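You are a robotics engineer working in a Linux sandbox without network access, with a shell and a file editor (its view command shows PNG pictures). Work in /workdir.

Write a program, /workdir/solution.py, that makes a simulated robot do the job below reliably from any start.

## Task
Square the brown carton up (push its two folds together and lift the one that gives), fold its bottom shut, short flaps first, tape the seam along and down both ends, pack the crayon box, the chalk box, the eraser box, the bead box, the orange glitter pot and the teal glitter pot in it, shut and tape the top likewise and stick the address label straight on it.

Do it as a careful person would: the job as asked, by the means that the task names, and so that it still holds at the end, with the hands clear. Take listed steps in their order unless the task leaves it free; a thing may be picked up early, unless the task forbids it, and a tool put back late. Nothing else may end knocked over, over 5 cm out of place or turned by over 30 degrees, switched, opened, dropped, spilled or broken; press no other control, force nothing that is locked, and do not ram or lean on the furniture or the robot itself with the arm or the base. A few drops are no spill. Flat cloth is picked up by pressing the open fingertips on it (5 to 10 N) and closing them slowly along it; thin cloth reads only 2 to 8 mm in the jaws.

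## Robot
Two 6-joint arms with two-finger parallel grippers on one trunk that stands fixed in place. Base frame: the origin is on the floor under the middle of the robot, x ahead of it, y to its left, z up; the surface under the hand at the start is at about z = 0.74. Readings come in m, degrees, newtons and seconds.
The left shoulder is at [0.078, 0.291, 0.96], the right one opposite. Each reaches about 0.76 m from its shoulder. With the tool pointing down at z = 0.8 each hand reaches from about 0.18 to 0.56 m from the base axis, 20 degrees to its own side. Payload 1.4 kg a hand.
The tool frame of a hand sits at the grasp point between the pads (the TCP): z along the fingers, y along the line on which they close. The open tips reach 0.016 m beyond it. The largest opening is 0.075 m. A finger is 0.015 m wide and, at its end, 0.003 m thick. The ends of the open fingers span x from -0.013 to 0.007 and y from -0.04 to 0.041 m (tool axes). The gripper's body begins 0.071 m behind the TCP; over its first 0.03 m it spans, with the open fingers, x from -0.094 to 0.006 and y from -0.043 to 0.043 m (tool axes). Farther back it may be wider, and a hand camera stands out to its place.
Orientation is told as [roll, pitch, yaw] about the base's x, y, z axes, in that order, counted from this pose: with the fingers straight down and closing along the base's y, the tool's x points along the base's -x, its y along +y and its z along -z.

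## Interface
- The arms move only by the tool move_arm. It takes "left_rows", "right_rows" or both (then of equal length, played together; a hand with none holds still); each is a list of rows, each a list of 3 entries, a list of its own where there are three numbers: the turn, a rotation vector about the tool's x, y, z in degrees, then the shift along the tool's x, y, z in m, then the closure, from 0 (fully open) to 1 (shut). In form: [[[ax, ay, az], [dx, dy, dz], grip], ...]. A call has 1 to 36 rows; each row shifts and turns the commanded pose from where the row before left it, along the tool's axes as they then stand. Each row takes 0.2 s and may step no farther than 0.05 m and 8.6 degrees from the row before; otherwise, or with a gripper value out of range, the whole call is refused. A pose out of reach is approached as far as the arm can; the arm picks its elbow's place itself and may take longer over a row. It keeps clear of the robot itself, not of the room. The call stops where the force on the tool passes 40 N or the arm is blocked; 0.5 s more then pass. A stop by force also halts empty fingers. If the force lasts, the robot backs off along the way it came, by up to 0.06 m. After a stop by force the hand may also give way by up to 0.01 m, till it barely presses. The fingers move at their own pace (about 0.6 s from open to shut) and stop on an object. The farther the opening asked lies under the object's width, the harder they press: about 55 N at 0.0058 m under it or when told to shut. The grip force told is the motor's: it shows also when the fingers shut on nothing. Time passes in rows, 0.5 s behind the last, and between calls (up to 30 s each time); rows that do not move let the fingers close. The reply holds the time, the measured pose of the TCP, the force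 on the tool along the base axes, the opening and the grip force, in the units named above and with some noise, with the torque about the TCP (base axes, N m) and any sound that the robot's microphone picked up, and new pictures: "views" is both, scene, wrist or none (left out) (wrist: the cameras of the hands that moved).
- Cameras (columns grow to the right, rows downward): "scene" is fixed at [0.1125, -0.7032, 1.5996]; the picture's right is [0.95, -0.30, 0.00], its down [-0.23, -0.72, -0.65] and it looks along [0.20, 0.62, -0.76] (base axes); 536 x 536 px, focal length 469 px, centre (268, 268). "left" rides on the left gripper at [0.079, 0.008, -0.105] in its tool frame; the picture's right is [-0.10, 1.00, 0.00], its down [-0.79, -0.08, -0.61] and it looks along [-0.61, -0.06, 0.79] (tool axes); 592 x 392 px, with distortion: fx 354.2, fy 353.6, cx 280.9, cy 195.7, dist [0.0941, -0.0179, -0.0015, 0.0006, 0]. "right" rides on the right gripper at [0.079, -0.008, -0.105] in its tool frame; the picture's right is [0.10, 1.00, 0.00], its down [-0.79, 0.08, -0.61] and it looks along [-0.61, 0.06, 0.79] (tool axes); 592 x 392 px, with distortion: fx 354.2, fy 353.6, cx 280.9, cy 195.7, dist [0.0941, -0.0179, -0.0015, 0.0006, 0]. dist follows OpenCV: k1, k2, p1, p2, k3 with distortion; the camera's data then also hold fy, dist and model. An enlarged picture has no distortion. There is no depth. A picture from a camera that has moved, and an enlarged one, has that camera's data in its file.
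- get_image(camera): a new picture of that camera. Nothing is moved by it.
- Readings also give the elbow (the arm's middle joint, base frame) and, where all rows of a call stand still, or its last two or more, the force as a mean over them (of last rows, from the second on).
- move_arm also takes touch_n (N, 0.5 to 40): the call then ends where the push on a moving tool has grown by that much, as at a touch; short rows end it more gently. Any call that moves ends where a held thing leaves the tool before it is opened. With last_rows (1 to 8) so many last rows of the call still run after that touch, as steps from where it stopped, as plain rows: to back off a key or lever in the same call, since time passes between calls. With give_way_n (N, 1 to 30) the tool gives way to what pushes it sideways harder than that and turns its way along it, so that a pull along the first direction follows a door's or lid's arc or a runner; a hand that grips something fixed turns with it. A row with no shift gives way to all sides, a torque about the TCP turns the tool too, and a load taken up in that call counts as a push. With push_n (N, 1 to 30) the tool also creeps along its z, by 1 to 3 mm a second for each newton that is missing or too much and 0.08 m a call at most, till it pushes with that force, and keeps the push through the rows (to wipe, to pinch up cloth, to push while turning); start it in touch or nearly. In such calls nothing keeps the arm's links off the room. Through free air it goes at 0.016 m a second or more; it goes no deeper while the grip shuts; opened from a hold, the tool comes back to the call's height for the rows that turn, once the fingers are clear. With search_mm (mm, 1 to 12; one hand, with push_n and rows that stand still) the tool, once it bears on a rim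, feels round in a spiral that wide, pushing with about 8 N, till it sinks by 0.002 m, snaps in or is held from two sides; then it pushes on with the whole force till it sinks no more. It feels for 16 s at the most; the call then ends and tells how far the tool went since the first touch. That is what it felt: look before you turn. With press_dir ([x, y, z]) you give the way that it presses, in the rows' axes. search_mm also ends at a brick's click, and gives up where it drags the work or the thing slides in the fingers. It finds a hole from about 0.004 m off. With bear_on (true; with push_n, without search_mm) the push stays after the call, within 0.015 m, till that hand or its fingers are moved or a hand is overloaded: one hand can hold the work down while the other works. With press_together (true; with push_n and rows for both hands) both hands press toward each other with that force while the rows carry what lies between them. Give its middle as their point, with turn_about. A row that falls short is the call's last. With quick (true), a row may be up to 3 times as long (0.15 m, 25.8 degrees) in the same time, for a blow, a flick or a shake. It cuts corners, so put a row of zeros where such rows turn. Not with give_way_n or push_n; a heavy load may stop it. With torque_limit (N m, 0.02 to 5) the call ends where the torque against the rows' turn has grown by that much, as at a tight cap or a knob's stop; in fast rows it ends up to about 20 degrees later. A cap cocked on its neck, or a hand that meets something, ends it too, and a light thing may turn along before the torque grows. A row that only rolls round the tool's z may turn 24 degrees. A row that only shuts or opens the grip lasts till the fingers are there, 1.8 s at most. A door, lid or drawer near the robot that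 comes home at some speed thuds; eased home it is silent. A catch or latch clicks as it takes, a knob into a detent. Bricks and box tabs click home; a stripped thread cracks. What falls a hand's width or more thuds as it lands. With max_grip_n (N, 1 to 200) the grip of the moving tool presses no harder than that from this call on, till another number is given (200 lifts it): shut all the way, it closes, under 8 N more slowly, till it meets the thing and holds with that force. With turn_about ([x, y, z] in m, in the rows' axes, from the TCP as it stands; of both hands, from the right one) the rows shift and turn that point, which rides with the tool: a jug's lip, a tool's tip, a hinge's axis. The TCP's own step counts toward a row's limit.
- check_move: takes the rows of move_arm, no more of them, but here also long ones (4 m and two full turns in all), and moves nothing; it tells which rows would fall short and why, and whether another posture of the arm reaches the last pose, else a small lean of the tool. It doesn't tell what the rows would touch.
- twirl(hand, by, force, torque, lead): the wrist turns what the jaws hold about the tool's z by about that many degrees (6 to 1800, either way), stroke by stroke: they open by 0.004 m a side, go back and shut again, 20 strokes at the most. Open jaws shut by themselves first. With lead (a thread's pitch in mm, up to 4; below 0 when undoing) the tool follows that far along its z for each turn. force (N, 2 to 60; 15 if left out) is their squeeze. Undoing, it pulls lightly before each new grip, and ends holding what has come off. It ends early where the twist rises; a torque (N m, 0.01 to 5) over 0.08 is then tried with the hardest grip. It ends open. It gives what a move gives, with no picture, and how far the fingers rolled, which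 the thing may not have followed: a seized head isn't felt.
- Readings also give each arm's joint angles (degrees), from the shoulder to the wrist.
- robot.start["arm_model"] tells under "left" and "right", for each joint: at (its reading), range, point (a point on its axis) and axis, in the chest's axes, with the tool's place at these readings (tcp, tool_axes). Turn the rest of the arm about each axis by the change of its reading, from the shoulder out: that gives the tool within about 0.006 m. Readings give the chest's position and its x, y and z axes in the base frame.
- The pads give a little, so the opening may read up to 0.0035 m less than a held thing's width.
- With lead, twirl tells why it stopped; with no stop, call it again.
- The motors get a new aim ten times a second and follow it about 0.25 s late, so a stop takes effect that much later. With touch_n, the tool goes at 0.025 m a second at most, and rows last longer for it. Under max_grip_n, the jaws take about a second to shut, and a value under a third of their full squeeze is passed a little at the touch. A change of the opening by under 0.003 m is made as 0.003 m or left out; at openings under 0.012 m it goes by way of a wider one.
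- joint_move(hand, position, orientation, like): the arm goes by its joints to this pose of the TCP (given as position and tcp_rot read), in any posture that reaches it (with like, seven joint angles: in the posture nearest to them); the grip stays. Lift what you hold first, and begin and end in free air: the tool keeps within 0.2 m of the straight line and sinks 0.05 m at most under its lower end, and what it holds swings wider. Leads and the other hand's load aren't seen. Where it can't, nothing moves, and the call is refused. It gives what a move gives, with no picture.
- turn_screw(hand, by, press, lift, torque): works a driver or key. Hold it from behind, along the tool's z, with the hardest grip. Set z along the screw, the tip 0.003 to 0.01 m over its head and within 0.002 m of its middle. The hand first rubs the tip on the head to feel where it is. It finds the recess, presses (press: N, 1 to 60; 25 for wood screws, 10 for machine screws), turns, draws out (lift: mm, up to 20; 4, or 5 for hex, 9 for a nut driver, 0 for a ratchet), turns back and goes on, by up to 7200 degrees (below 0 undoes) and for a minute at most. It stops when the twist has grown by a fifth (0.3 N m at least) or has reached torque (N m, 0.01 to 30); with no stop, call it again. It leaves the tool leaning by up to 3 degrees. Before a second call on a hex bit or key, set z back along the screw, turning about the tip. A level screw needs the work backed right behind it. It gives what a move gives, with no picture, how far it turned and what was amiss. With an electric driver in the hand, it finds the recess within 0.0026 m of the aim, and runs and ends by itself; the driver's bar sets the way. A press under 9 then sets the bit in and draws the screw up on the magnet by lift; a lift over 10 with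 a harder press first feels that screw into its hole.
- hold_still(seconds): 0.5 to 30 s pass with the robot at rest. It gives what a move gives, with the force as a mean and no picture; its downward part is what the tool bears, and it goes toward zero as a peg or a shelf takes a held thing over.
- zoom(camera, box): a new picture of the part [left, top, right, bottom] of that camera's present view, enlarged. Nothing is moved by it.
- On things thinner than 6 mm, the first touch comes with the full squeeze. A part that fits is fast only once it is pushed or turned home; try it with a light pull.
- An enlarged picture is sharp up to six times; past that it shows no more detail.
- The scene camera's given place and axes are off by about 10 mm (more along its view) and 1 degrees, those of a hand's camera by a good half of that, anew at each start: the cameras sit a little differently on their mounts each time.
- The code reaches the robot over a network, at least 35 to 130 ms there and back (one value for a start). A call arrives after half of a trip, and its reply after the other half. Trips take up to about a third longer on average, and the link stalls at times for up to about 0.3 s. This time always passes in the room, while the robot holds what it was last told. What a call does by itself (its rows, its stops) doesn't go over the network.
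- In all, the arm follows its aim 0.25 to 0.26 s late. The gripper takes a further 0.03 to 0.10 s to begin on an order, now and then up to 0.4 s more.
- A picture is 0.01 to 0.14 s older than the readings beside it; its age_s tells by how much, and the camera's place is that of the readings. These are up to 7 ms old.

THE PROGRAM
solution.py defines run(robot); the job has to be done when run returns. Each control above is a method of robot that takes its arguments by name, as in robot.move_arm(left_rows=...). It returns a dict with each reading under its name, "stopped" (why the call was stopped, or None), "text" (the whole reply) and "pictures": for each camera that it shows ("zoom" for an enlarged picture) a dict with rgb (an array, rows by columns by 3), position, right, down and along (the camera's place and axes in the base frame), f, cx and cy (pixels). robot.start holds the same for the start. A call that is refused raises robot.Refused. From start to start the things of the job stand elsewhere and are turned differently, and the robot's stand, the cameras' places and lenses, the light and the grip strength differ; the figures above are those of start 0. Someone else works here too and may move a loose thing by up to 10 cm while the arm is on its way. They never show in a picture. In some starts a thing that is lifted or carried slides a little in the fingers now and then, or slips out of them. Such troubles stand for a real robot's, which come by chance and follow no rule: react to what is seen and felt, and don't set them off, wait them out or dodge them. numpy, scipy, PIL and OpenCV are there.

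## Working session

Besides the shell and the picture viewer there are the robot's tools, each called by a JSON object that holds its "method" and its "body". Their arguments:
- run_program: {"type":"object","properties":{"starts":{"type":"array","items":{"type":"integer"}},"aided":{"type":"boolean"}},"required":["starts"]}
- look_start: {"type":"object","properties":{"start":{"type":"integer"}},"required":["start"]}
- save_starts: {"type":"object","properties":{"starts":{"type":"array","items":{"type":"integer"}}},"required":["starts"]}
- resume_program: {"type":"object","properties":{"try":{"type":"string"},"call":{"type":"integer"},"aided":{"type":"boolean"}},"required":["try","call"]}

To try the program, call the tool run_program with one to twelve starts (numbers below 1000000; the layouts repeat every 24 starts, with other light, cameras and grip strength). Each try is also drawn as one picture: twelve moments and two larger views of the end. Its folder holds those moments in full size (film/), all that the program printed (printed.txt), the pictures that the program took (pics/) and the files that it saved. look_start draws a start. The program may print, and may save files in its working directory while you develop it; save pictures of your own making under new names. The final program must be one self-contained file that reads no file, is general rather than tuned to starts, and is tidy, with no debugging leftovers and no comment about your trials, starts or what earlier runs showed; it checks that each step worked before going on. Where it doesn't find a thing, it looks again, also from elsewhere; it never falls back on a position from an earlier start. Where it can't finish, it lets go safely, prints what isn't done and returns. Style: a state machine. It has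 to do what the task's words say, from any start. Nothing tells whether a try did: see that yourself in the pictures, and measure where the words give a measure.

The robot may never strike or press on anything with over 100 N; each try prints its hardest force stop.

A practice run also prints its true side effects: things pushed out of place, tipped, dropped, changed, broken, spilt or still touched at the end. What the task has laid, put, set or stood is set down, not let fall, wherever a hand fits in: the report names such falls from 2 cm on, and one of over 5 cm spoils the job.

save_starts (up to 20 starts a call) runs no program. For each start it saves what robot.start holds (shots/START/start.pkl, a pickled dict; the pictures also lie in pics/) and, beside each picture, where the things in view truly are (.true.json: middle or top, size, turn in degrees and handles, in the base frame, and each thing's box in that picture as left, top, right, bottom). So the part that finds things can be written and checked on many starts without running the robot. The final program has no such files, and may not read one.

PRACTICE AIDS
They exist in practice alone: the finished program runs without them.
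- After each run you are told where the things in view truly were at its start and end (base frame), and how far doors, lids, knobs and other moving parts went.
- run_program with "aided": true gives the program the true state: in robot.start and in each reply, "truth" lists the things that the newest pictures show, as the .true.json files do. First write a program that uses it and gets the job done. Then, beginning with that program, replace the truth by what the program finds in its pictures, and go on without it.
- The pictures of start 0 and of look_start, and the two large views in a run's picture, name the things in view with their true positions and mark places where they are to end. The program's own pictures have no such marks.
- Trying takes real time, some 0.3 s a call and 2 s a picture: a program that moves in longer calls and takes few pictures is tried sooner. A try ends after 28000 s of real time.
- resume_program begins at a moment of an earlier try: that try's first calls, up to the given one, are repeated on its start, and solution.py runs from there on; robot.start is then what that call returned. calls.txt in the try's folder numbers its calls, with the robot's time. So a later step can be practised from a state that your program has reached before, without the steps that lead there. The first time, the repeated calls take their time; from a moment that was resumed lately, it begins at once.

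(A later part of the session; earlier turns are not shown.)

```bash
cd /workdir
cat > dev/y4.py <<'EOF'
def experiment(job, body):
    global SNAPS
    SNAPS=False
    drive(job, until=('pack',), troubles=0)
EOF
dev/b.sh dev/y4.py runs/099_start14/ck_0165_fold.pkl; cat src/g5_pack.py src/g6_label.py
```

```text
resume: runs/099_start14/ck_0165_fold.pkl


# ---------------------------------------------------------------- packing
#
# The hand with its camera is nearly as long as the carton. It lays the flat boxes in the far half, leaning
# far over and wholly inside, and stands the pots at the near end with its camera outside the near flap.

Good = namedtuple("Good", "size goes_to tilts")
Grip = namedtuple("Grip", "turn along height tilt skew lean")
FLOOR, DIVIDE = -.040, .004
GENTLE = 12
GOODS = {"crayon box": Good(vec(.092, .052, .02), vec(.047, -.027, 0), (34, 46)),
         "chalk box": Good(vec(.084, .044, .024), vec(.051, .031, 0), (34, 46)),
         "eraser box": Good(vec(.07, .045, .028), vec(.058, -.025, .02), (34, 46)),
         "bead box": Good(vec(.06, .04, .03), vec(.062, .03, .024), (34, 46)),
         "orange glitter pot": Good(vec(.038, .038, .042), vec(-.07, -.027, 0), (-6, 14)),
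         "teal glitter pot": Good(vec(.038, .038, .042), vec(-.07, .027, 0), (-6, 14))}


def is_round(good):
    return good.size[0] == good.size[1]


def solid(good, place):
    return block(place, good.size * vec(-.5, -.5, 0), good.size * vec(.5, .5, 1))


def rim(good):
    """Points round the bottom and the top of a thing."""
    if is_round(good):
        return np.array([vec(cos(a) / 2, sin(a) / 2, z) for a in range(0, 360, 45) for z in (0, 1)]) * good.size
    return corners_of(solid(good, BASE))


def gripping(grip):
    """The tool pose of a grip in the thing's frame. Closing jaws take the skew and the lean out of it."""
    return tip_at(rot(Z, grip.turn) @ vec(grip.along, 0, grip.height),
                  rot(Z, grip.turn + grip.skew) @ rot(X, grip.lean) @ pointing(0, grip.tilt))


def section(good, grip):
    """How much of the opening a thing takes up."""
    width = good.size[1] if grip.turn % 180 == 0 else good.size[0]
    return width / cos(grip.skew) + .015 * abs(sin(grip.skew))


def grips(good, to_pack):
    """All grips on a thing, or only those in which it can be packed."""
    length, _, height = good.size
    if is_round(good):
        return [Grip(turn, 0, .028 if tilt < 30 else .024, tilt, 0, 0)
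                for turn in range(0, 360, 10) for tilt in range(0, 29 if to_pack else 57, 4)]
    ends = [length / 2 - .02] + ([] if to_pack else [0, .024 - length / 2])
    options = [Grip(turn, along, height / 2 - .003 + .0003 * abs(lean), tilt, skew, lean)
               for turn in range(0, 360, 180 if to_pack else 90) for along in (ends if turn % 180 == 0 else [0])
               for tilt in range(26 if to_pack else 2, 51, 4) for skew in range(-30, 31, 6) for lean in range(-12, 13, 6)]
    return [grip for grip in options if section(good, grip) < .065]


def best_grip(body, name, place, to_pack):
    """The best grip on a thing where it lies, and the room that it leaves."""
    good = GOODS[name]
    options = grips(good, to_pack)
    around = [part for key, thing in body.things.items() if key != name for part in getattr(thing, "panels", [thing])]
    poses = stack([place @ gripping(grip) for grip in options])
    rooms = np.min([body.ease("left", poses.shifted(up * Z), around, width=opening(good), touched=[TABLE_TOP])
                    for up in (0, .06)], 0)
    liked = np.mean(good.tilts)
    best = np.argmin(crowding(rooms[:, None], 12) + [
        .5 * abs(grip.tilt - liked) + .03 * grip.skew ** 2 + .15 * grip.lean ** 2 for grip in options])
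    log("  grip", name, to_pack, options[best], round(rooms[best]))
    return options[best], rooms[best]


def opening(good):
    return min(good.size[1] + .028, WIDEST)


def over_good(body, name, place, grip):
    good = GOODS[name]
    body.approach("left", (place @ gripping(grip)).shifted(.06 * Z), closure(max(opening(good), section(good, grip) + .02)), 0)


def pick(body, name, place, grip):
    """From above a thing, take it up gently; tell whether the jaws hold it."""
    good, arm = GOODS[name], body.left
    pose = place @ gripping(grip)
    width = section(good, grip._replace(skew=0))
    body.move(left=pose.shifted((good.size[2] - grip.height + .008) * Z), speed=.1)
    body.settle("left")
    body.move(left=pose, speed=.06)
    body.settle("left", tries=1)
    body.shut("left", GENTLE)
    arms("shut", ["left"])
    del body.things[name]
    grip = grip._replace(skew=0, lean=0, height=grip.height + (arm.tip - pose @ TIP)[2])
    arm.carry(gripping(grip).inverse(), np.c_[rim(good), np.full(len(rim(good)), .002)], .4, good.size[2] / 2 * Z)
    body.move(left=pose.shifted(.08 * Z), speed=.1)
    return abs(arm.width - width) < .006


def release(body, pose):
    arm = body.left
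    body.move(left=pose, speed=.05)
    body.settle("left", tries=1)
    arm.carry()
    body.move(left=[closure(arm.width + .014)] * 3, max_grip_n=200)


def set_aside(body, name, places):
    """Put the held thing down at the best of these places, turned so that it can be taken up for packing."""
    good, arm = GOODS[name], body.left
    tool = arm.held.inverse()
    turn = heading(tool.R[:, 1]) - 90
    places = [level(x, y, TABLE, heading((x - .06, y - .3)) + swing - turn) for x, y in places for swing in (-30, 0, 30)]
    again = gripping(Grip(turn, good.size[0] / 2 - .02, good.size[2] / 2, np.mean(good.tilts), 0, 0))
    around = body.solids[1:]
    rooms = np.transpose([body.ease("left", stack([place @ pose for place in places]).shifted(up * Z), around, width=WIDEST)
                          for pose, up in ((tool, 0), (tool, .08), (again, 0))])
    best = np.argmin(crowding(rooms, 22) + [20 * norm(place.p - arm.tip) for place in places])
    place = places[best]
    log("  aside", place.p, round(place.yaw), ints(rooms[best]))
    body.travel("left", (place @ tool).shifted(.08 * Z))
    body.move(left=(place @ tool).shifted(.015 * Z), speed=.1)
    body.settle("left")
    release(body, place @ tool)
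    body.things[name] = solid(good, place)
    body.move(left=arm.aimed.shifted(.07 * Z), speed=.1)
    return place


def way_in(body, carton, good):
    """Tool poses from the held thing's place in the carton up to above the flaps."""
    arm, sides = body.left, carton.walls + carton.flaps_up(None)
    points = arm.held @ rim(good)
    middle = points.mean(0)
    turns = np.array([rot(Z, swing) @ rot(X, lean) @ pointing(0, tilt) for swing in range(-12, 13, 4)
                      for lean in range(-16, 17, 4) for tilt in np.linspace(*good.tilts, 5)])
    lowest = (turns @ (points - middle).T)[:, 2].min(1)
    tilted = np.degrees(np.arccos((turns @ arm.held.R)[:, 2, 2].clip(-1, 1)))
    shifts = vec(*[(x, y, z) for x in np.arange(-.012, .013, .003) for y in (-.006, -.003, 0, .003, .006)
                   for z in (np.arange(0, .03, .004) if is_round(good) else [0])])
    places = (good.goes_to + FLOOR * Z - lowest[:, None] * Z - turns @ middle)[:, None] + shifts
    poses = Pose(carton.pose @ places.reshape(-1, 3), carton.pose.R @ np.repeat(turns, len(shifts), 0))
    more = dict(obstacles=sides, width=arm.width + .014)
    rooms = body.ease("left", poses, **more)
    across = places[:, :, 1:2] + (turns @ points.T)[:, None, 1]
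    over_the_middle = np.maximum(np.sign(good.goes_to[1]) * (DIVIDE - across), 0).max(-1)
    best = np.argmin(crowding(rooms[:, None], 13) + (.08 * tilted[:, None] ** 2 + (1500 * over_the_middle) ** 2
                                                     + np.abs(shifts) @ vec(300, 300, 2500)).ravel())
    way = [Pose(poses.p[best], poses.R[best])]
    log("  in", ints(1000 * carton.pose.local(way[0] @ TIP)), "room", round(rooms[best]), "tilted", round(tilted[best // len(shifts)]), "up", shifts[best % len(shifts)], "over %.0f yaw %.0f" % (1000 * over_the_middle.ravel()[best], wrap(heading((turns[best // len(shifts)] @ arm.held.R)[:, 0]), 180)), ints(100 * turns[best // len(shifts)][:, 2]))
    steps = vec(*[(x / 1000, y / 1000, .024) for x in range(-12, 13, 3) for y in range(-12, 13, 3)] * 2)
    tilts = np.repeat([0, 4], len(steps) // 2)
    while (way[-1] @ points)[:, 2].min() < carton.hinge(LEFT).p[2] + FLAP + .02:
        ahead = [tip_at(way[-1] @ TIP + part * steps @ carton.pose.R.T, Rotation.from_rotvec(
            -part * tilts[:, None] * carton.pose.R[:, 1], degrees=True).as_matrix() @ way[-1].R) for part in (1, .5, 1.5)]
        rooms = np.min([body.ease("left", poses, **more) for poses in ahead], 0)
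        best = np.argmin(crowding(rooms[:, None], 24) + 300 * np.abs(steps).sum(1) + 2 * tilts)
        way.append(Pose(ahead[0].p[best], ahead[0].R[best]))
    return way


def put_in(body, carton, name):
    """Set the held thing down in the carton."""
    way = way_in(body, carton, GOODS[name])
    body.travel("left", way[-1].shifted(.015 * Z))
    body.move(left=way[-1], speed=.08)
    body.settle("left"); dbg("above")
    body.move(left=way[-2:0:-1], speed=.06); dbg("in")
    release(body, way[0]); dbg("let go")
    body.move(left=way[1:], speed=.08)


# ---------------------------------------------------------------- the label
#
# The label's frame: x from the end that stands out of the feeder to the other, z up.

LABEL = vec(.114, .076)
LABEL_HEIGHT, FREE_LENGTH = TABLE + .075, .101
LAYING = (48, 38, 28, 18, 10)


def feeder_under(label):
    return block(label, (-.033, -.06, -.075), (.085, .06, -.001))


def put_finger(body, hand, points, carton, force, partners):
    """Press shut fingertips on the lid at the first of these points; give tool axes that suit them all."""
    arm = body.arms[hand]
    R = body.attitude(hand, [points[0] + .03 * Z, *points[::-1]], [TABLE_TOP] + body.surroundings, [carton.hull], partners)
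    if arm.force.any():
        body.move(**{hand: [FREE, arm.aimed.shifted(.04 * Z)]}, speed=.08)
    body.approach(hand, tip_at(points[0] + .025 * Z, R), 1, 0)
    body.move(**{hand: [tip_at(points[0], R), -force * Z]}, speed=.05)
    return R


class Labelling:
    """The right hand pinches the label's free end, draws it off, and lays it from its other end on.

    The pinch has a bearing in the label's plane and one or the other finger on top. The hand cannot be
    held level, so the held end is pitched and twisted, at the feeder and over the lid, as far as needed."""

    def __init__(self, body, label, carton):
        self.body, self.label, self.carton = body, label, carton
        others = [TABLE_TOP] + [thing for name, thing in body.things.items() if name not in ("carton", "feeder")]
        at_feeder = [(pitch, twist) for pitch in (0, 10, 20, 30, 40) for twist in (0, 10, 20, 30, 38)]
        at_lid = [(turn, pitch, twist) for turn in (0, 180) for pitch in (20, 30, 40) for twist in (0, 10, 20, 28)]
        steep, plans = ATTITUDES[ATTITUDES[:, 2, 2] < -.6][::2], []
        for pinch in [(bearing, flip) for bearing in range(-100, 101, 10) for flip in (1, -1)]:
            picks = body.easiest("right", [self.drawing(pinch, *bend) for bend in at_feeder], others + [carton.hull],
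                                 width=.02, touched=[feeder_under(label)])
            lays = body.easiest("right", [[self.choose(pinch, *bend).pose(LAYING[0], .012), self.pose(LAYING[-1])]
                                          for bend in at_lid], others + [feeder_under(label)], width=.01,
                                touched=[carton.hull])
            pick_costs = crowding(picks[:, None], 14) + [.01 * pitch ** 2 + .02 * twist ** 2 for pitch, twist in at_feeder]
            lay_costs = crowding(lays[:, None], 14) + [.005 * pitch ** 2 + .1 * twist ** 2 for _, pitch, twist in at_lid]
            pick, lay = pick_costs.argmin(), lay_costs.argmin()
            if min(picks[pick], lays[lay]) > -3:
                self.choose(pinch, *at_lid[lay])
                pin = body.ease("left", tip_at(self.pin, steep), width=0, touched=[carton.hull],
                                partner=body.right.angles(self.pose(LAYING[-1]))).max()
                plans.append((pick_costs[pick] + lay_costs[lay] + crowding(vec(pin), 16), pinch, at_feeder[pick], at_lid[lay], ints(vec(picks[pick], lays[lay], pin))))
        if not plans:
            raise Trouble("the label is out of reach")
        _, pinch, pick, lay, _ = min(plans)
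        log("  label", min(plans))
        self.way = self.drawing(pinch, *pick)
        self.choose(pinch, *lay)

    @staticmethod
    def holding(point, pinch, pitch, twist):
        """The hand in the label's axes, with the middle of the held end at a point."""
        bearing, flip = pinch
        R = rot(Y, pitch) @ rot(X, -np.sign(bearing) * twist) @ rot(Z, bearing) @ axes(X, y=flip * Z)
        return tip_at(point - .021 * np.clip(bearing / 40, -1, 1) * Y, R)

    def drawing(self, pinch, pitch, twist):
        """The hand before the label, on it, and drawing it out and up."""
        on = self.holding(-.045 * X, pinch, pitch, twist)
        return [self.label @ on.shifted(by) for by in
                (-.03 * unit(on.R[:, 2] * vec(1, 1, 0)), 0, vec(-.02, 0, .015), vec(-.025, 0, .11))]

    def choose(self, pinch, turn, pitch, twist):
        self.hold = pinch, pitch, twist
        self.place = self.aim = self.carton.pose @ level(0, -.028, HINGE_HEIGHT[LEFT] + SKIN, turn)
        return self

    @property
    def pin(self):
        return self.place @ vec(.032, 0, .001) + .012 * self.carton.pose.R[:, 1]

    def pose(self, slope, above=0.0):
        """The hand while the label slopes down to its place on the lid."""
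        pinch, pitch, twist = self.hold
        held = vec(LABEL[0] / 2 - FREE_LENGTH * cos(slope), 0, FREE_LENGTH * sin(slope) + above + .0003 * twist)
        return self.aim @ self.holding(held, pinch, max(pitch, slope - 18), twist)

    def take(self):
        body = self.body
        before, on, *drawn = self.way
        body.approach("right", before, closure(.03), 0)
        body.move(right=on, speed=.05)
        body.settle("right")
        body.move(right=[1] * 4)
        body.move(right=drawn, speed=.04)
        body.right.carry(self.holding(np.zeros(3), self.hold[0], 0, 0).inverse(), vec((.04, 0, -.02, .045), (.08, 0, -.045, .045)))

    def bring(self):
        self.body.travel("right", self.pose(LAYING[0], .05), pace=.7)
        self.body.right.carry()
        self.lower()

    def lower(self):
        """Until the far end just lies on the lid, where it does not stick yet."""
        self.body.move(right=self.pose(LAYING[0], .012), speed=.08)
        self.body.settle("right")
        self.body.move(right=[self.pose(slope) for slope in LAYING[:3]], speed=.04)
        self.body.settle("right", tries=1)

    def correct(self, seen):
        """Lift it off again and lay it so that what is seen comes to its place."""
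        self.body.move(right=self.pose(LAYING[1], .012), speed=.04)
        self.aim = self.place @ seen.inverse() @ self.aim
        self.lower()

    def stick(self):
        body, place = self.body, self.place
        body.move(right=[self.pose(slope) for slope in LAYING[3:]], speed=.04)
        put_finger(body, "left", [self.pin], self.carton, 7, [body.right.q])
        body.move(right=[closure(.016)] * 3)
        away = unit(-body.right.aimed.R[:, 2] * vec(1, 1, 0) - place.R[:, 0])
        body.move(right=body.right.aimed.shifted(.045 * away + .012 * Z), speed=.04)
        body.move(left=[FREE, body.left.aimed.shifted(.04 * Z)], speed=.08)
        body.park("left", "right")

    def smooth(self):
        """The left hand holds the carton while the right one strokes the label down, from the middle line out."""
        body = self.body
        strokes = [[self.place @ vec(x, y, .001) for x in (.048, -.062)] for y in (0, -.025, .025)]
        ends = [point for stroke in strokes for point in stroke]
        put_finger(body, "left", [self.carton.pose @ vec(0, .055, HINGE_HEIGHT[LEFT] + SKIN)], self.carton, 10,
                   body.right.angles(stack([tip_at(point, pointing(60, 25)) for point in ends])))
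        R = put_finger(body, "right", ends, self.carton, 6, [body.left.q])
        for k, (start, end) in enumerate(strokes):
            if k:
                body.move(right=[tip_at(start + .015 * Z, R), tip_at(start, R), -6 * Z], speed=.08)
            body.move(right=(tip_at(end, R), 2 * unit(end - start) - 6 * Z), speed=.06); log("   stroke", ints(1000 * self.place.local(body.right.tip)))
            body.move(right=(tip_at(end + .015 * Z, R), FREE), speed=.08)
        body.move(left=[FREE, body.left.aimed.shifted(.04 * Z)], speed=.08)
```

{"method": "resume_program", "body": {"try": "099_start14", "call": 165, "aided": true}}

```text
start 14: the program ran to its end; ended at 429 s after 54 calls; force stops 0; side effects: none; picture: runs/102_start14/film.png
truly, at the start (base frame, m): brown carton middle [0.458, 0.111, 0.742], turned -97.0 degrees; crayon box middle [0.397, 0.357, 0.75], turned -139.0 degrees; brown carton inside top [0.419, 0.116, 0.818], turned -97.0 degrees; chalk box middle [0.515, 0.395, 0.752], turned -133.0 degrees; eraser box middle [0.652, 0.281, 0.754], turned -88.0 degrees; bead box middle [0.668, 0.488, 0.755], turned 157.0 degrees; orange glitter pot middle [0.612, 0.379, 0.761], turned -89.0 degrees; teal glitter pot middle [0.458, 0.507, 0.761], turned 27.0 degrees; address label middle [0.58, -0.406, 0.815], turned -89.0 degrees; brown carton back bottom flap middle [0.357, -0.027, 0.751], turned to 0.0 degrees (shut 90.0, open 0.0); brown carton back wall middle [0.44, -0.037, 0.751], turned to 178.0 degrees (shut 90.0, open 0.0); brown carton front bottom flap middle [0.375, 0.122, 0.742], turned to 0.0 degrees (shut 90.0, open 0.0); brown carton left bottom flap middle [0.383, 0.151, 0.748], turned to 0.0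 degrees (shut 90.0, open 0.0); brown carton left wall middle [0.462, 0.141, 0.748], turned to 2.0 degrees (shut 90.0, open 0.0); brown carton back top flap middle [0.523, -0.048, 0.751], turned to 0.0 degrees (shut 90.0, open 0.0); brown carton front top flap middle [0.542, 0.101, 0.742], turned to 0.0 degrees (shut 90.0, open 0.0)
truly, at the end (base frame, m): crayon box middle [0.397, 0.357, 0.75], turned -139.0 degrees; brown carton inside top [0.478, -0.011, 0.901], turned -43.0 degrees; chalk box middle [0.515, 0.395, 0.752], turned -133.0 degrees; eraser box middle [0.652, 0.281, 0.754], turned -88.0 degrees; bead box middle [0.668, 0.488, 0.755], turned 157.0 degrees; orange glitter pot middle [0.612, 0.379, 0.761], turned -89.0 degrees; teal glitter pot middle [0.458, 0.507, 0.761], turned 27.0 degrees; address label middle [0.58, -0.406, 0.815], turned -89.0 degrees; red tape gun middle [0.311, -0.487, 0.769], turned 50.0 degrees
truly, parts that move: brown carton back bottom flap turns from 90 (shut) to 0 (open) degrees: 0 at the start, -6.7 to 90.3 on the way, 51.2 at the end; brown carton back wall turns from 90 (shut) to 0 (open) degrees: 178 at the start, 89.3 to 178 on the way, 91.1 at the end; brown carton front bottom flap turns from 90 (shut) to 0 (open) degrees: 0 at the start, -1.7 to 37.8 on the way, 28.5 at the end; brown carton left bottom flap turns from 90 (shut) to 0 (open) degrees: 0 at the start, -0.2 to 106.3 on the way, 86.3 at the end; brown carton left wall turns from 90 (shut) to 0 (open) degrees: 2 at the start, 2 to 90.7 on the way, 88.9 at the end; brown carton back top flap turns from 90 (shut) to 0 (open) degrees: 0 at the start, 0 to 1.4 on the way, 1.3 at the end; brown carton front top flap turns from 90 (shut) to 0 (open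) degrees: 0 at the start, -1.4 to 0 on the way, -1.4 at the end; brown carton right bottom flap turns from 90 (shut) to 0 (open) degrees: 22.4 at the start, 22.4 to 120.5 on the way, 87.8 at the end
fold: the flaps are not shut
state fold todo 10
```

```bash
cd /workdir; dev/l.sh 3 0.7 | cut -c1-260
```

```text
/workdir/runs/102_start14
== fold #165 t305 wall 0
  stance F (0.02, 21, -15) (21,18,18,18,18,16,15,15)
  stance N (0.02, 12, -5) (27,27,25,23,20,16,18,19)
  hold left L (-0.09, 64, -1) (37,35,32,26,26,16,17)
  hold left R (0.05, -32, 1) (19,25,30,36,20,33,30)
  attitude right (13,11,2,17,18,17,18,17,14,17,18,17,18,17,18,17,18,17,18) (13,73,-67)
  hold left R (0.05, -36, 1) (20,27,33,39,23,37,33)
  attitude right (13,11,2,17,18,17,18,17,18,17,18,17,18,17,18,17,18,17,18) (13,73,-67)
  hold left R (0.05, -36, 1) (20,27,33,39,23,37,33)
#174 t324 near l (241,562,938) e(-1,0,4) r(1,0,0) f(-1,0,-1) w45 F4 L(10,-9,10) | r (404,12,914) e(-21,9,7) r(3,5,1) f(3,1,-11) w0 F10 L(-10,9,-10)
#189 t349 toe l (457,47,904) e(1,-3,2) r(-1,-1,0) f(4,-3,-7) w36 F6 L(10,9,-21) | r (457,10,908) e(-1,-3,3) r(0,-1,0) f(0,1,-5) w0 F6 L(10,-9,8)
#190 t350 foot l (446,66,952) e(4,-2,0) r(0,-1,0) f(-14,11,9) w36 F2 L(-10,-9,10) | r (457,11,897) e(6,-7,-6) r(-1,-1,0) f(0,2,-6) w0 F10 L(-10,9,-10)
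#194 t359 68 l (415,30,925) e(1,1,1) r(-3,0,1) f(-6,1,0) w2 F5 L(10,9,-10) | r (477,-5,991) e(-2,-2,-9) r(-1,1,0) f(1,0,2) w0 F5 L(-10,7,-10)
#197 t366 above l (413,31,924) e(-1,2,0) r(-1,0,1) f(-4,1,-1) w2 F4 L(10,9,-10) | r (536,-58,958) e(0,1,-1) r(0,0,0) f(-1,1,-1) w0 F8 L(17,-15,8)
#198 t368 on l (412,30,923) e(-2,2,-2) r(0,0,0) f(-3,1,-1) w2 F4 L(10,9,-10) | r (538,-47,934) e(2,12,5) r(2,-1,1) f(0,0,-6) w0 F12 L(-2,9,-10)
#199 t370 out l (374,-4,939) e(4,-2,-4) r(0,0,-1) f(-6,2,0) w21 F6 L(-10,9,10) | r (537,-47,931) e(1,12,2) r(2,-1,1) f(-1,-1,-6) w0 F9 L(-2,9,-10)
#200 t371 flat l (374,-3,939) e(4,0,-4) r(0,0,0) f(-6,2,-1) w21 F5 L(-10,9,10) | r (535,-49,920) e(-3,7,8) r(1,0,1) f(1,1,-8) w0 F8 L(10,9,-10)
#201 t372 pinned l (374,-3,939) e(4,0,-4) r(0,0,0) f(-5,2,-1) w21 F6 L(-10,9,10) | r (535,-50,917) e(-2,5,5) r(1,0,1) f(1,1,-14) w0 F14 L(10,9,-10)
#204 t389 leaned l (416,-46,975) e(3,-3,-7) r(0,0,0) f(-3,4,4) w45 F4 L(-10,-9,10) | r (538,-47,917) e(1,9,5) r(1,-1,1) f(0,0,-13) w0 F14 L(10,9,-10)
#208 t398 both l (401,-44,926) e(-9,-32,16) r(-7,1,-4) f(0,5,-12) w71 F15 L(10,9,-14) | r (540,-45,917) e(2,11,5) r(2,-2,1) f(0,0,-13) w0 F13 L(10,9,-10)
   #210 carton (472,-36,861) -37 th90 (90,90,93,92) o0.82 c1.76 s0.76 |  Kb:86 Fb:28 Lb:95 Rb:90
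   #213 carton (472,-35,861) -36 th90 (90,90,29,92) o0.92 c1.74 s1.55 |  Kb:86 Fb:28 Lb:95 Rb:90
#213 t408 trouble l (400,-35,913) e(-10,-23,4) r(-5,2,-3) f(-1,5,-11) w70 F15 L(10,9,-14) | r (389,-127,1072) e(0,2,0) r(0,0,0) f(-3,0,3) w0 F5 L(-10,9,10)
   #214 trouble  Kb:86 Fb:28 Lb:95 Rb:90
TROUBLE fold the flaps are not shut
== fold #219 t429 wall 181
end #219 t429 wall 181 ['fold the bottom shut and tape it', 'pack the crayon box', 'pack the chalk box', 'pack the eraser box', 'pack the bead box', 'pack the orange glitter pot', 'pack the teal glitter pot', 'fold the top shut and tape it', 'stick the label o
```

View /workdir/tmp/m.png

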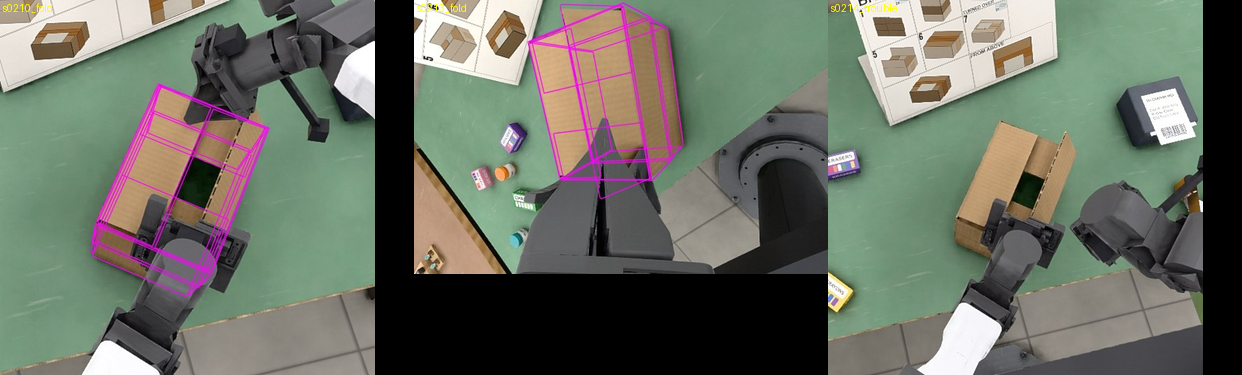

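```bash
cd /workdir; python3 - <<'EOF'
p='src/g2_flaps.py'; s=open(p).read()
s=s.replace('''        self.span = [astride(carton, RIGHT, SPAN, Key(angle, 0, .07, radius))
                     for angle, radius in ((20, .056), (45, .055), (70, .048), (90, .041))]
''','''        span = [pose for pose, _ in spanning(carton, 30)]
''')
s=s.replace("*self.lean[::2], self.span[0], self.span[-1]]))","*self.lean[::2], span[0], span[-1]]))")
s=s.replace('''class Folding:
''','''def spanning(carton, start):
    """Poses and forces of open jaws that press the right flap down from this angle and end on both long flaps."""
    keys = (start - 10, .06, 0), (start + 8, .06, 2), (start / 2 + 45, .058, 4), (78, .054, 4), (90, .05, 4)
    return [(astride(carton, RIGHT, SPAN, Key(angle, 0, .07, radius)), force * carton.flap_frame(RIGHT, 1, angle).R[:, 0])
            for angle, radius, force in keys]


class Folding:
''')
old=s[s.index("    def right_flap"):]
new='''    def right_flap(self, body, eyes):
        """The left hand leans the right flap in, presses it down and holds both long flaps with its open jaws."""
        body.approach("left", self.lean[0].shifted(.015 * Z), closure(.045), 0)
        carton = eyes.glance(self.one_down, "left", bend=(0, 0, 5, 0))
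        lean = [carton.pose @ self.carton.pose.inverse() @ pose for pose in self.lean]
        body.move(left=[*lean[:2], 1, 1, 1, 1, *lean[2:6], *[closure(.045)] * 3, lean[6]], speed=.08, spin=30); dbg("leaned")
        carton = body.things["carton"] = carton.folded([RIGHT], 32)
        for _ in range(3):
            body.approach("left", spanning(carton, 30)[0][0].shifted(.04 * Z), closure(.07), 0)
            carton = eyes.glance(carton, "left", bend=(0, 0, 10, 0))
            way = spanning(carton, np.clip(carton.upper[RIGHT], 20, 60))
            body.move(left=[*way, -14 * Z], speed=.06); dbg("both")
            if norm(body.left.tip - way[-1][0] @ TIP) < .02:
                body.things["carton"] = carton.folded([RIGHT], 90)
                body.move(right=[FREE, body.right.aimed.shifted(.04 * Z)], speed=.1)
                return body.things["carton"]
            body.move(left=[(pose, FREE) for pose, _ in way[::-2]] + [way[0][0].shifted(.04 * Z)], speed=.1)
        raise Trouble("the last flap does not go down")
'''
s=s.replace(old,new)
open(p,'w').write(s)
p='src/g7_see.py'; s=open(p).read()
s=s.replace('''    def carton(self, guess, **doubt):''','''    def glance(self, guess, hand, **doubt):
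        """The carton as the scene camera and a hand's camera show it just now; the guess if they do not."""
        cameras = [self.body.picture(hand), self.body.look(guess.pose.p + .03 * Z, .26)]
        fit = locate_carton(cameras, guess, spread=.008, turn=3, **doubt); seen("carton", fit, cameras, guess, doubt)
        self.body.things["carton"] = fit.found if fit.own > .82 and fit.contrast > 1.3 else guess
        return self.body.things["carton"]

    def carton(self, guess, **doubt):''')
open(p,'w').write(s)
p='src/h_job.py'; s=open(p).read()
s=s.replace('''        folding.right_flap(body)
        self.carton = carton._replace(corner=90.0, upper=SHUT)
        if min(self.see_carton(bend=(0, 0, 15, 15)).upper) < 78:
            raise Trouble("the flaps are not shut")
        return "tape"''','''        self.carton = folding.right_flap(body, self.eyes)
        return "tape"''')
s=s.replace('''        body, carton = self.body, self.carton._replace(upper=SHUT)
        self.fetch_gun(REVERSED)
        taping''','''        body = self.body
        self.fetch_gun(REVERSED)
        carton = self.see_carton(spread=.008, turn=3, bend=(0, 0, 15, 15))
        if min(carton.upper) < 78:
            raise Trouble("the flaps are not shut")
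        carton = self.carton = carton._replace(upper=SHUT)
        taping''')
open(p,'w').write(s)
p='dev/devlib.py'; s=open(p).read()
s=s.replace("keep(cameras[-1], SPY.job.state, [] if F is None else panel_corners(F)); dump(cameras[-1], SPY.job.state, guess=guess, doubt=doubt, found=F)",
"for k, c in enumerate(cameras): keep(c, SPY.job.state + str(k), [] if F is None else panel_corners(F)); dump(c, SPY.job.state + str(k), guess=guess, doubt=doubt, found=F)")
s=s.replace("if a and a[0] == 'TROUBLE':","if a and isinstance(a[0], str) and a[0] == 'TROUBLE':")
open(p,'w').write(s)
EOF
dev/b.sh dev/y4.py runs/099_start14/ck_0165_fold.pkl
```

```text
resume: runs/099_start14/ck_0165_fold.pkl
```

{"method": "resume_program", "body": {"try": "099_start14", "call": 165, "aided": true}}

```text
start 14: the program ran to its end; ended at 569 s after 123 calls; force stops 0; side effects: none; picture: runs/103_start14/film.png
truly, at the start (base frame, m): brown carton middle [0.458, 0.111, 0.742], turned -97.0 degrees; crayon box middle [0.397, 0.357, 0.75], turned -139.0 degrees; brown carton inside top [0.419, 0.116, 0.818], turned -97.0 degrees; chalk box middle [0.515, 0.395, 0.752], turned -133.0 degrees; eraser box middle [0.652, 0.281, 0.754], turned -88.0 degrees; bead box middle [0.668, 0.488, 0.755], turned 157.0 degrees; orange glitter pot middle [0.612, 0.379, 0.761], turned -89.0 degrees; teal glitter pot middle [0.458, 0.507, 0.761], turned 27.0 degrees; address label middle [0.58, -0.406, 0.815], turned -89.0 degrees; brown carton back bottom flap middle [0.357, -0.027, 0.751], turned to 0.0 degrees (shut 90.0, open 0.0); brown carton back wall middle [0.44, -0.037, 0.751], turned to 178.0 degrees (shut 90.0, open 0.0); brown carton front bottom flap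 middle [0.375, 0.122, 0.742], turned to 0.0 degrees (shut 90.0, open 0.0); brown carton left bottom flap middle [0.383, 0.151, 0.748], turned to 0.0 degrees (shut 90.0, open 0.0); brown carton left wall middle [0.462, 0.141, 0.748], turned to 2.0 degrees (shut 90.0, open 0.0); brown carton back top flap middle [0.523, -0.048, 0.751], turned to 0.0 degrees (shut 90.0, open 0.0); brown carton front top flap middle [0.542, 0.101, 0.742], turned to 0.0 degrees (shut 90.0, open 0.0)
truly, at the end (base frame, m): brown carton middle [0.325, 0.455, 0.924], turned 29.0 degrees; crayon box middle [0.405, 0.347, 0.75], turned -146.0 degrees; bead box middle [0.668, 0.488, 0.755], turned 157.0 degrees; orange glitter pot middle [0.564, 0.525, 0.761], turned -165.0 degrees; address label middle [0.58, -0.406, 0.815], turned -89.0 degrees; brown carton front bottom flap middle [0.282, 0.525, 0.94], turned to -14.6 degrees (shut 90.0, open 0.0); brown carton right bottom flap middle [0.371, 0.542, 0.866], turned to 83.6 degrees (shut 90.0, open 0.0); brown carton back bottom flap middle [0.304, 0.551, 0.793], turned to 18.2 degrees (shut 90.0, open 0.0); brown carton left wall middle [0.245, 0.418, 0.827], turned to 89.1 degrees (shut 90.0, open 0.0); brown carton right wall middle [0.427, 0.521, 0.871], turned to 89.1 degrees (shut 90.0, open 0.0); brown carton front top flap middle [0.367, 0.383, 0.916], turned to 1.3 degrees (shut 90.0, open 0.0); brown carton left top flap middle [0.284, 0.349, 0.821], turned to -1.3 degrees (shut 90.0, open 0.0); brown carton right top flap middle [0.466, 0.451, 0.864], turned to 1.4 degrees (shut 90.0, open 0.0); red tape gun middle [0.322, -0.487, 0.769], turned 50.0 degrees
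truly, parts that move: brown carton back bottom flap turns from 90 (shut) to 0 (open) degrees: 0 at the start, -6.9 to 73.3 on the way, 18.2 at the end; brown carton back wall turns from 90 (shut) to 0 (open) degrees: 178 at the start, 88 to 178 on the way, 91.4 at the end; brown carton front bottom flap turns from 90 (shut) to 0 (open) degrees: 0 at the start, -56.5 to 89.7 on the way, -14.6 at the end; brown carton left bottom flap turns from 90 (shut) to 0 (open) degrees: 0 at the start, -0.4 to 125 on the way, 78.6 at the end; brown carton left wall turns from 90 (shut) to 0 (open) degrees: 2 at the start, 2 to 92 on the way, 89.1 at the end; brown carton back top flap turns from 90 (shut) to 0 (open) degrees: 0 at the start, 0 to 0.9 on the way, 0.9 at the end; brown carton front top flap turns from 90 (shut) to 0 (open) degrees: 0 at the start, 0 to 1.3 on the way, 1.3 at the end; brown carton right bottom flap turns from 90 (shut) to 0 (open) degrees: 62.1 at the start, 62.1 to 122.1 on the way, 83.6 at the end
check_tape: the carton is not as expected
state check_tape todo 10
```

```bash
cd /workdir; dev/l.sh 4 0.6 | cut -c1-240 | tail -n +11
```

```text
#176 t326 near l (241,562,938) e(-1,0,4) r(1,0,0) f(-1,0,-1) w45 F5 L(10,-9,10) | r (401,11,914) e(-23,8,7) r(2,6,1) f(3,0,-11) w0 F11 L(-10,9,-10)
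#190 t350 toe l (456,51,897) e(-1,1,-5) r(0,0,0) f(1,0,-5) w35 F7 L(10,20,-31) | r (457,10,909) e(0,-4,4) r(0,0,-1) f(0,1,-5) w0 F8 L(10,-9,8)
#191 t352 foot l (447,68,957) e(5,0,4) r(0,-1,0) f(-9,6,5) w36 F2 L(-10,-9,10) | r (457,10,899) e(6,-7,-5) r(-1,-1,-1) f(-1,2,-6) w0 F11 L(-10,9,-10)
#195 t360 68 l (412,25,929) e(-2,-3,5) r(-4,0,0) f(-3,2,0) w3 F9 L(10,9,-10) | r (476,-3,993) e(-2,0,-7) r(0,1,0) f(0,-1,3) w0 F7 L(-10,7,-10)
#197 t367 above l (412,25,931) e(-2,-4,7) r(-3,-1,0) f(-2,2,-2) w3 F8 L(10,9,-10) | r (535,-59,960) e(-1,-1,1) r(0,0,0) f(1,2,-1) w0 F7 L(14,-8,-13)
#198 t368 on l (411,25,925) e(-3,-4,1) r(-2,0,0) f(-2,2,-2) w3 F6 L(10,9,-10) | r (538,-48,935) e(2,11,6) r(2,-2,1) f(0,-1,-5) w0 F11 L(-5,9,-13)
#199 t370 out l (374,-4,941) e(4,-1,-3) r(0,0,0) f(-6,2,0) w20 F5 L(-10,9,10) | r (537,-48,932) e(1,10,3) r(2,-2,1) f(0,-1,-5) w0 F9 L(-5,9,-13)
#200 t371 flat l (374,-1,939) e(3,1,-4) r(0,0,0) f(-5,2,1) w20 F5 L(-10,9,10) | r (542,-46,929) e(4,10,17) r(2,-3,2) f(1,0,-9) w0 F8 L(10,9,-13)
#201 t373 pinned l (373,-1,939) e(3,1,-4) r(0,0,0) f(-5,1,1) w20 F5 L(-10,9,10) | r (544,-45,926) e(6,11,14) r(3,-3,1) f(0,0,-14) w0 F15 L(10,9,-12)
   #204 carton (442,-61,861) -33 th90 (90,90,-1,90) o0.89 c1.61 s0.80 |  Kb:58 Lb:88 Rb:88
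#205 t394 leaned l (390,-58,976) e(4,-2,-6) r(0,0,0) f(-3,4,4) w45 F3 L(-10,-9,10) | r (545,-55,911) e(7,1,-1) r(0,-2,-1) f(-1,0,-11) w0 F14 L(10,9,-12)
   #211 carton (442,-72,861) -39 th90 (90,90,32,90) o0.86 c1.42 s0.71 |  Kb:54 Fb:38 Lb:88 Rb:87
#212 t409 both l (395,-36,924) e(1,-15,14) r(-4,-2,-2) f(-1,3,-14) w70 F14 L(10,15,-10) | r (545,-54,907) e(8,2,-5) r(0,-2,-1) f(-2,0,-11) w0 F13 L(10,9,-12)
   #216 carton (437,-69,861) -44 th90 (90,90,39,90) o0.85 c1.50 s0.69 |  Kb:49 Fb:41 Lb:87 Rb:87
#217 t422 both l (402,-15,917) e(10,-1,7) r(-1,-3,2) f(0,-1,-15) w70 F15 L(10,9,-10) | r (546,-54,907) e(8,2,-5) r(0,-2,-1) f(-2,0,-11) w0 F12 L(10,9,-12)
== tape #218 t424 wall 174
   #223 gun (313,-480) 51 o0.85 c1.41 s0.38 err (2,7) 1
#230 t442 gun r (291,-536,745) e(0,-2,0) r(0,0,0) f(1,1,-3) w22 F5 L(10,10,-13)
   #232 carton (422,-77,861) -39 th90 (90,90,95,90) o0.87 c1.40 s0.81 |  Kb:40 Fb:82 Lb:121
   #233 carton (420,-76,861) -37 th90 (90,90,92,90) o0.86 c1.49 s0.81 |  Kb:40 Fb:82 Lb:121
  #240 (-121,-42,-15,3,0) (-119,2,-52) trim (0,-1,6)
  #241 (-119,-42,-15,5,0) (-104,4,-45) trim (0,-3,8)
  #242 (-119,-28,-15,5,0) (-103,3,-33) trim (0,-5,11)
  #243 (-119,-15,-15,5,0) (-103,-1,-18) trim (0,-5,13)
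  #244 (-119,-6,-10,4,0) (-88,-3,9) trim (0,-3,4)
  #245 (-88,12,-5,1,-3) (-58,6,5) trim (-15,-6,-5)
  #246 (-40,12,15,0,-6) (-40,6,-12) trim (0,-10,-5)
  #247 (-20,12,20,0,-6) (0,16,-31) trim (-12,-19,-5)
#247 t474 begun l (383,-5,884) e(-10,9,-25) r(1,4,2) f(0,0,-13) w70 F13 L(10,9,-10) | r (416,-37,1075) e(-11,1,-40) r(-3,6,1) f(-1,-1,0) w22 F4 L(-10,9,-10)
  attitude left (25,17,4,-2,20,21,21) (17,-94,-31)
#253 t487 held l (474,-38,935) e(17,-9,23) r(-3,-6,1) f(2,-5,-24) w3 F24 L(34,10,-10) | r (429,-54,1076) e(3,-17,-39) r(-6,3,-4) f(-2,2,-2) w22 F6 L(-10,9,-10)
  #254 (10,12,28,0,-6) (-34,29,-27) trim (15,-25,-5)
  #255 (45,12,36,0,-6) (74,4,-36) trim (-2,-25,-5)
  #256 (75,12,44,0,-6) (91,-4,-34) trim (-12,-22,-5)
  #257 (99,12,50,0,-6) (105,-6,-38) trim (-16,-19,-5)
  #258 (112,-40,52,0,-3) (111,-18,-62) trim (-16,-8,-5)
  #259 (111,-62,52,-9,0) (69,12,-54) trim (0,-16,-10)
  #260 (111,-54,52,-9,0) (63,13,-53) trim (0,-23,-11)
  #261 (111,-53,52,-9,0) (57,10,-53) trim (0,-25,-11)
  #262 (111,-42,38,-7,0) (47,8,-40) trim (0,-25,-12)
  #263 (111,-42,25,-7,0) (38,-4,-41) trim (0,-22,-13)
#264 t505 cut l (398,-5,797) e(-59,24,-115) r(14,19,2) f(1,1,-5) w3 F3 L(34,10,-10) | r (285,87,1139) e(1,0,-3) r(1,0,0) f(-5,-3,4) w22 F8 L(-10,-9,10)
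   #273 gun (324,-480) 50 o0.84 c1.40 s0.33 err (2,7) 0
== check_tape #276 t535 wall 396
   #277 carton (225,-221,861) -74 th90 (90,90,80,94) o0.01 c0.46 s1.00 |  Kb:16 Fb:-15 Lb:77 Rb:82
   #280 carton (173,-35,861) -1 th90 (90,90,91,89) o0.01 c0.42 s1.64 |  Kb:50 Fb:-15 Lb:86 Rb:88
   #281 carton (289,-337,861) -71 th90 (90,90,88,89) o0.00 c0.16 s0.08 |  Kb:51 Fb:-15 Lb:86 Rb:88
   #284 carton (109,102,861) -72 th90 (90,90,89,84) o0.00 c0.00 s0.35 |  Kb:51 Fb:-15 Lb:86 Rb:88
#284 t556 trouble l (265,570,956) e(23,8,22) r(4,-7,0) f(-5,1,-5) w3 F3 L(-10,-9,10) | r (342,-156,1069) e(0,-2,-3) r(0,0,0) f(-3,1,4) w50 F3 L(-10,9,-10)
   #285 trouble  Kb:52 Fb:-15 Lb:86 Rb:88
TROUBLE check_tape the carton is not as expected
== check_tape #288 t569 wall 475
end #288 t569 wall 475 ['fold the bottom shut and tape it', 'pack the crayon box', 'pack the chalk box', 'pack the eraser box', 'pack the bead box', 'pack the orange glitter pot', 'pack the teal glitter pot', 'fold the top shut and tape it'
```

```bash
cd /workdir; dev/l.sh 4 0.7 0204 0211 0216 0232 >/dev/null
```

```text
(no output)
```

View /workdir/tmp/m.png

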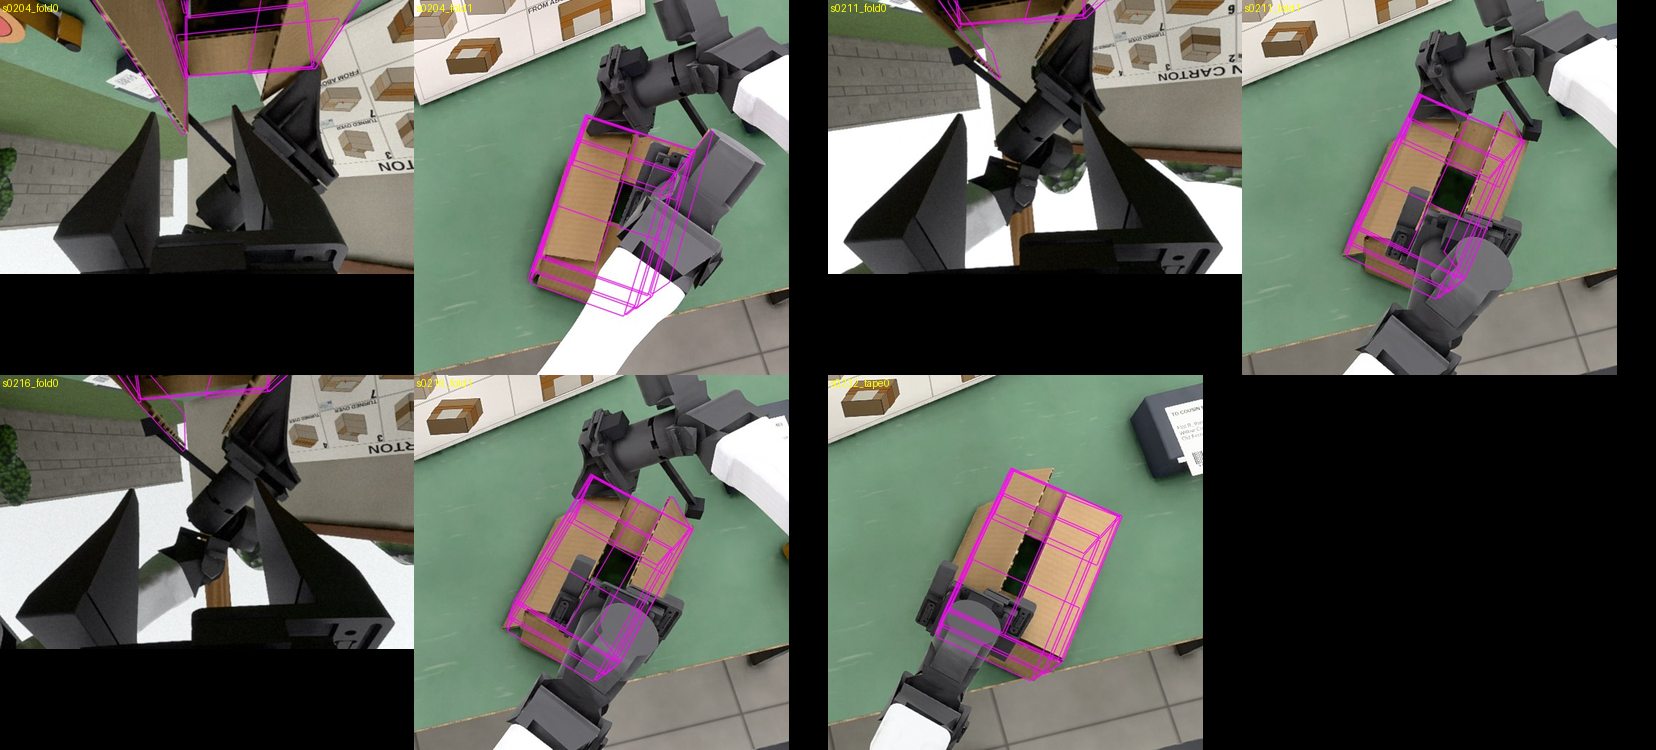

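```bash
cd /workdir; cat src/*.py > tmp/lib.py; cat > dev/t42.py <<'EOF'
from off import *
lib.log=lambda *a:None
b=fake_body()
C=standing(.468,-.052,-35,upper=(0,60,0,0))
F=Folding(b,C)
print('R',ints(100*F.pin[0].R[:,2]), 'x',ints(100*F.pin[0].R[:,0]),'carton frame z',ints(100*C.pose.R.T@F.pin[0].R[:,2]),'x',ints(100*C.pose.R.T@F.pin[0].R[:,0]))
for a in (60,65,69):
    P=tip_at(C.on_flap(LEFT,a,.048,.06),F.pin[0].R)
    m,r=b.right.balls(b.right.angles(P)[None],0); d=distance_to(C.flap(LEFT,1,a),m[0])-r
    print(a,[(int(k),round(1000*d[k])) for k in np.argsort(d)[:8]])
why(b,'right',F.pin,[C.flap(RIGHT),C.flap(RIGHT,1,45),F.one_down.flap(LEFT)],0)
# list of good attitudes
pts=[C.on_flap(LEFT,64,.05,.06),C.on_flap(LEFT,90,.045,.06)]
r=np.array([b.ease('right',tip_at(p,ATTITUDES),[C.flap(RIGHT),C.flap(RIGHT,1,45)],width=0,touched=[C.flap(LEFT,1,a)]) for p,a in zip(pts,(64,90))])
keys=pinch_keys(0,20,45,65)+[Key(35,35,.03,.045,True),clear_of(35)]
span=b.left.angles(stack([p for p,_ in spanning(C,30)]+F.turn[5:]))
for k in np.argsort(-r.min(0))[:25]:
    q=b.right.angles(tip_at(pts[1],ATTITUDES[k]))
    opts=holds(5,9)
    rooms=np.transpose([b.ease('left',stack([astride(F.one_down,RIGHT,h,key) for h in opts]),[TABLE_TOP],width=key.width,partner=q) for key in keys])
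    j=rooms.min(1).argmax()
    print(ints(100*ATTITUDES[k][:,2]),ints(100*ATTITUDES[k][:,0]),ints(r[:,k]),opts[j],round(rooms[j].min()),ints(1000*b.clearance('left',span,[],q,.07)+5))
EOF
cd dev; OMP_NUM_THREADS=1 python3 t42.py
```

```text
R (13,73,-67) x (-12,-66,-74) carton frame z (-31,67,-67) x (28,-61,-74)
60 [(9, -4), (18, -4), (10, -2), (19, 0), (21, 7), (12, 8), (11, 13), (20, 14)]
65 [(9, -4), (18, -3), (10, 0), (19, 2), (21, 9), (12, 10), (11, 14), (20, 16)]
69 [(9, -3), (18, -2), (10, 2), (19, 3), (21, 11), (12, 11), (11, 16), (20, 17)]
    j(17,39,68,44,47,-53):22 o1 b14 5 | j(17,40,70,41,47,-53):23 o1 b14 -1
(41,0,-91) (46,-87,20) (19,20) (0.09, -64, 1) -2 (-17,-10,4,4,2,12,3)
(38,14,-91) (34,-94,0) (21,18) (0.09, -64, 1) 12 (-9,-6,7,15,18,18,13)
(31,26,-91) (21,-96,-20) (19,17) (0.09, -64, 1) 23 (3,6,17,26,28,27,24)
(55,-20,-81) (8,-95,29) (18,16) (0.09, -64, 1) -39 (-32,-33,-31,-25,-19,-9,10)
(55,-20,-81) (-49,71,-51) (21,16) (0.09, -64, 1) -12 (-26,-42,-33,-29,-26,-27,-12)
(38,14,-91) (-13,-97,-20) (16,17) (0.09, -64, 1) 17 (19,14,16,22,26,28,42)
(57,-48,-67) (-12,76,-64) (15,15) (0.09, -64, 1) -20 (-20,-18,-10,-12,-12,-2,28)
(38,-14,-91) (57,-74,35) (15,18) (0.09, -64, 1) -16 (-22,-15,-6,-5,-8,8,-1)
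(38,14,-91) (-91,20,-35) (13,17) (0.09, -64, 1) 4 (-2,-2,5,8,6,28,21)
(41,0,-91) (0,-100,0) (13,17) (0.09, -64, 1) 0 (8,-2,-2,3,8,12,33)
(38,14,-91) (-73,66,-20) (18,13) (0.09, -64, 1) 13 (-4,7,11,7,8,23,10)
(41,0,-91) (-79,50,-35) (13,17) (0.09, -64, 1) -2 (-17,-2,-2,0,1,9,-6)
(55,-20,-81) (-34,-94,0) (13,16) (0.09, -64, 1) -26 (-17,-22,-19,-10,-4,22,30)
(20,35,-91) (52,-83,-20) (19,12) (0.09, -56, 1) 29 (16,23,24,30,35,43,30)
(31,26,-91) (-91,37,-20) (14,12) (0.09, -64, 1) 16 (12,12,17,15,14,38,32)
(31,26,-91) (64,-77,0) (19,11) (0.09, -64, 1) 21 (15,8,8,14,19,43,25)
(45,-38,-81) (62,-52,59) (11,14) (0.09, -32, -1) -42 (-40,-44,-44,-43,-38,-25,-2)
(31,26,-91) (-28,-89,-35) (14,10) (0.09, -60, 1) 27 (35,33,39,46,44,43,50)
(55,-20,-81) (49,-71,51) (16,10) (0.09, -32, -1) -42 (-39,-40,-30,-27,-25,-18,-9)
(20,7,-98) (76,-65,10) (10,10) (0.09, -64, 1) 15 (15,13,16,21,27,41,27)
(45,-38,-81) (-22,83,-51) (10,14) (0.09, -64, 1) 2 (13,6,-8,-10,-8,1,38)
(41,0,-91) (-46,87,-20) (19,10) (0.09, -64, 1) 12 (-8,-10,-3,-4,-6,19,17)
(20,35,-91) (-87,50,0) (10,10) (0.09, -56, 1) 34 (36,33,30,29,31,43,50)
(45,38,-81) (-22,-83,-51) (18,9) (0.09, -64, 1) 23 (27,28,36,42,40,43,48)
(38,-14,-91) (-57,74,-35) (9,14) (0.09, -64, 1) 2 (-15,-22,-16,-13,-14,3,6)
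```

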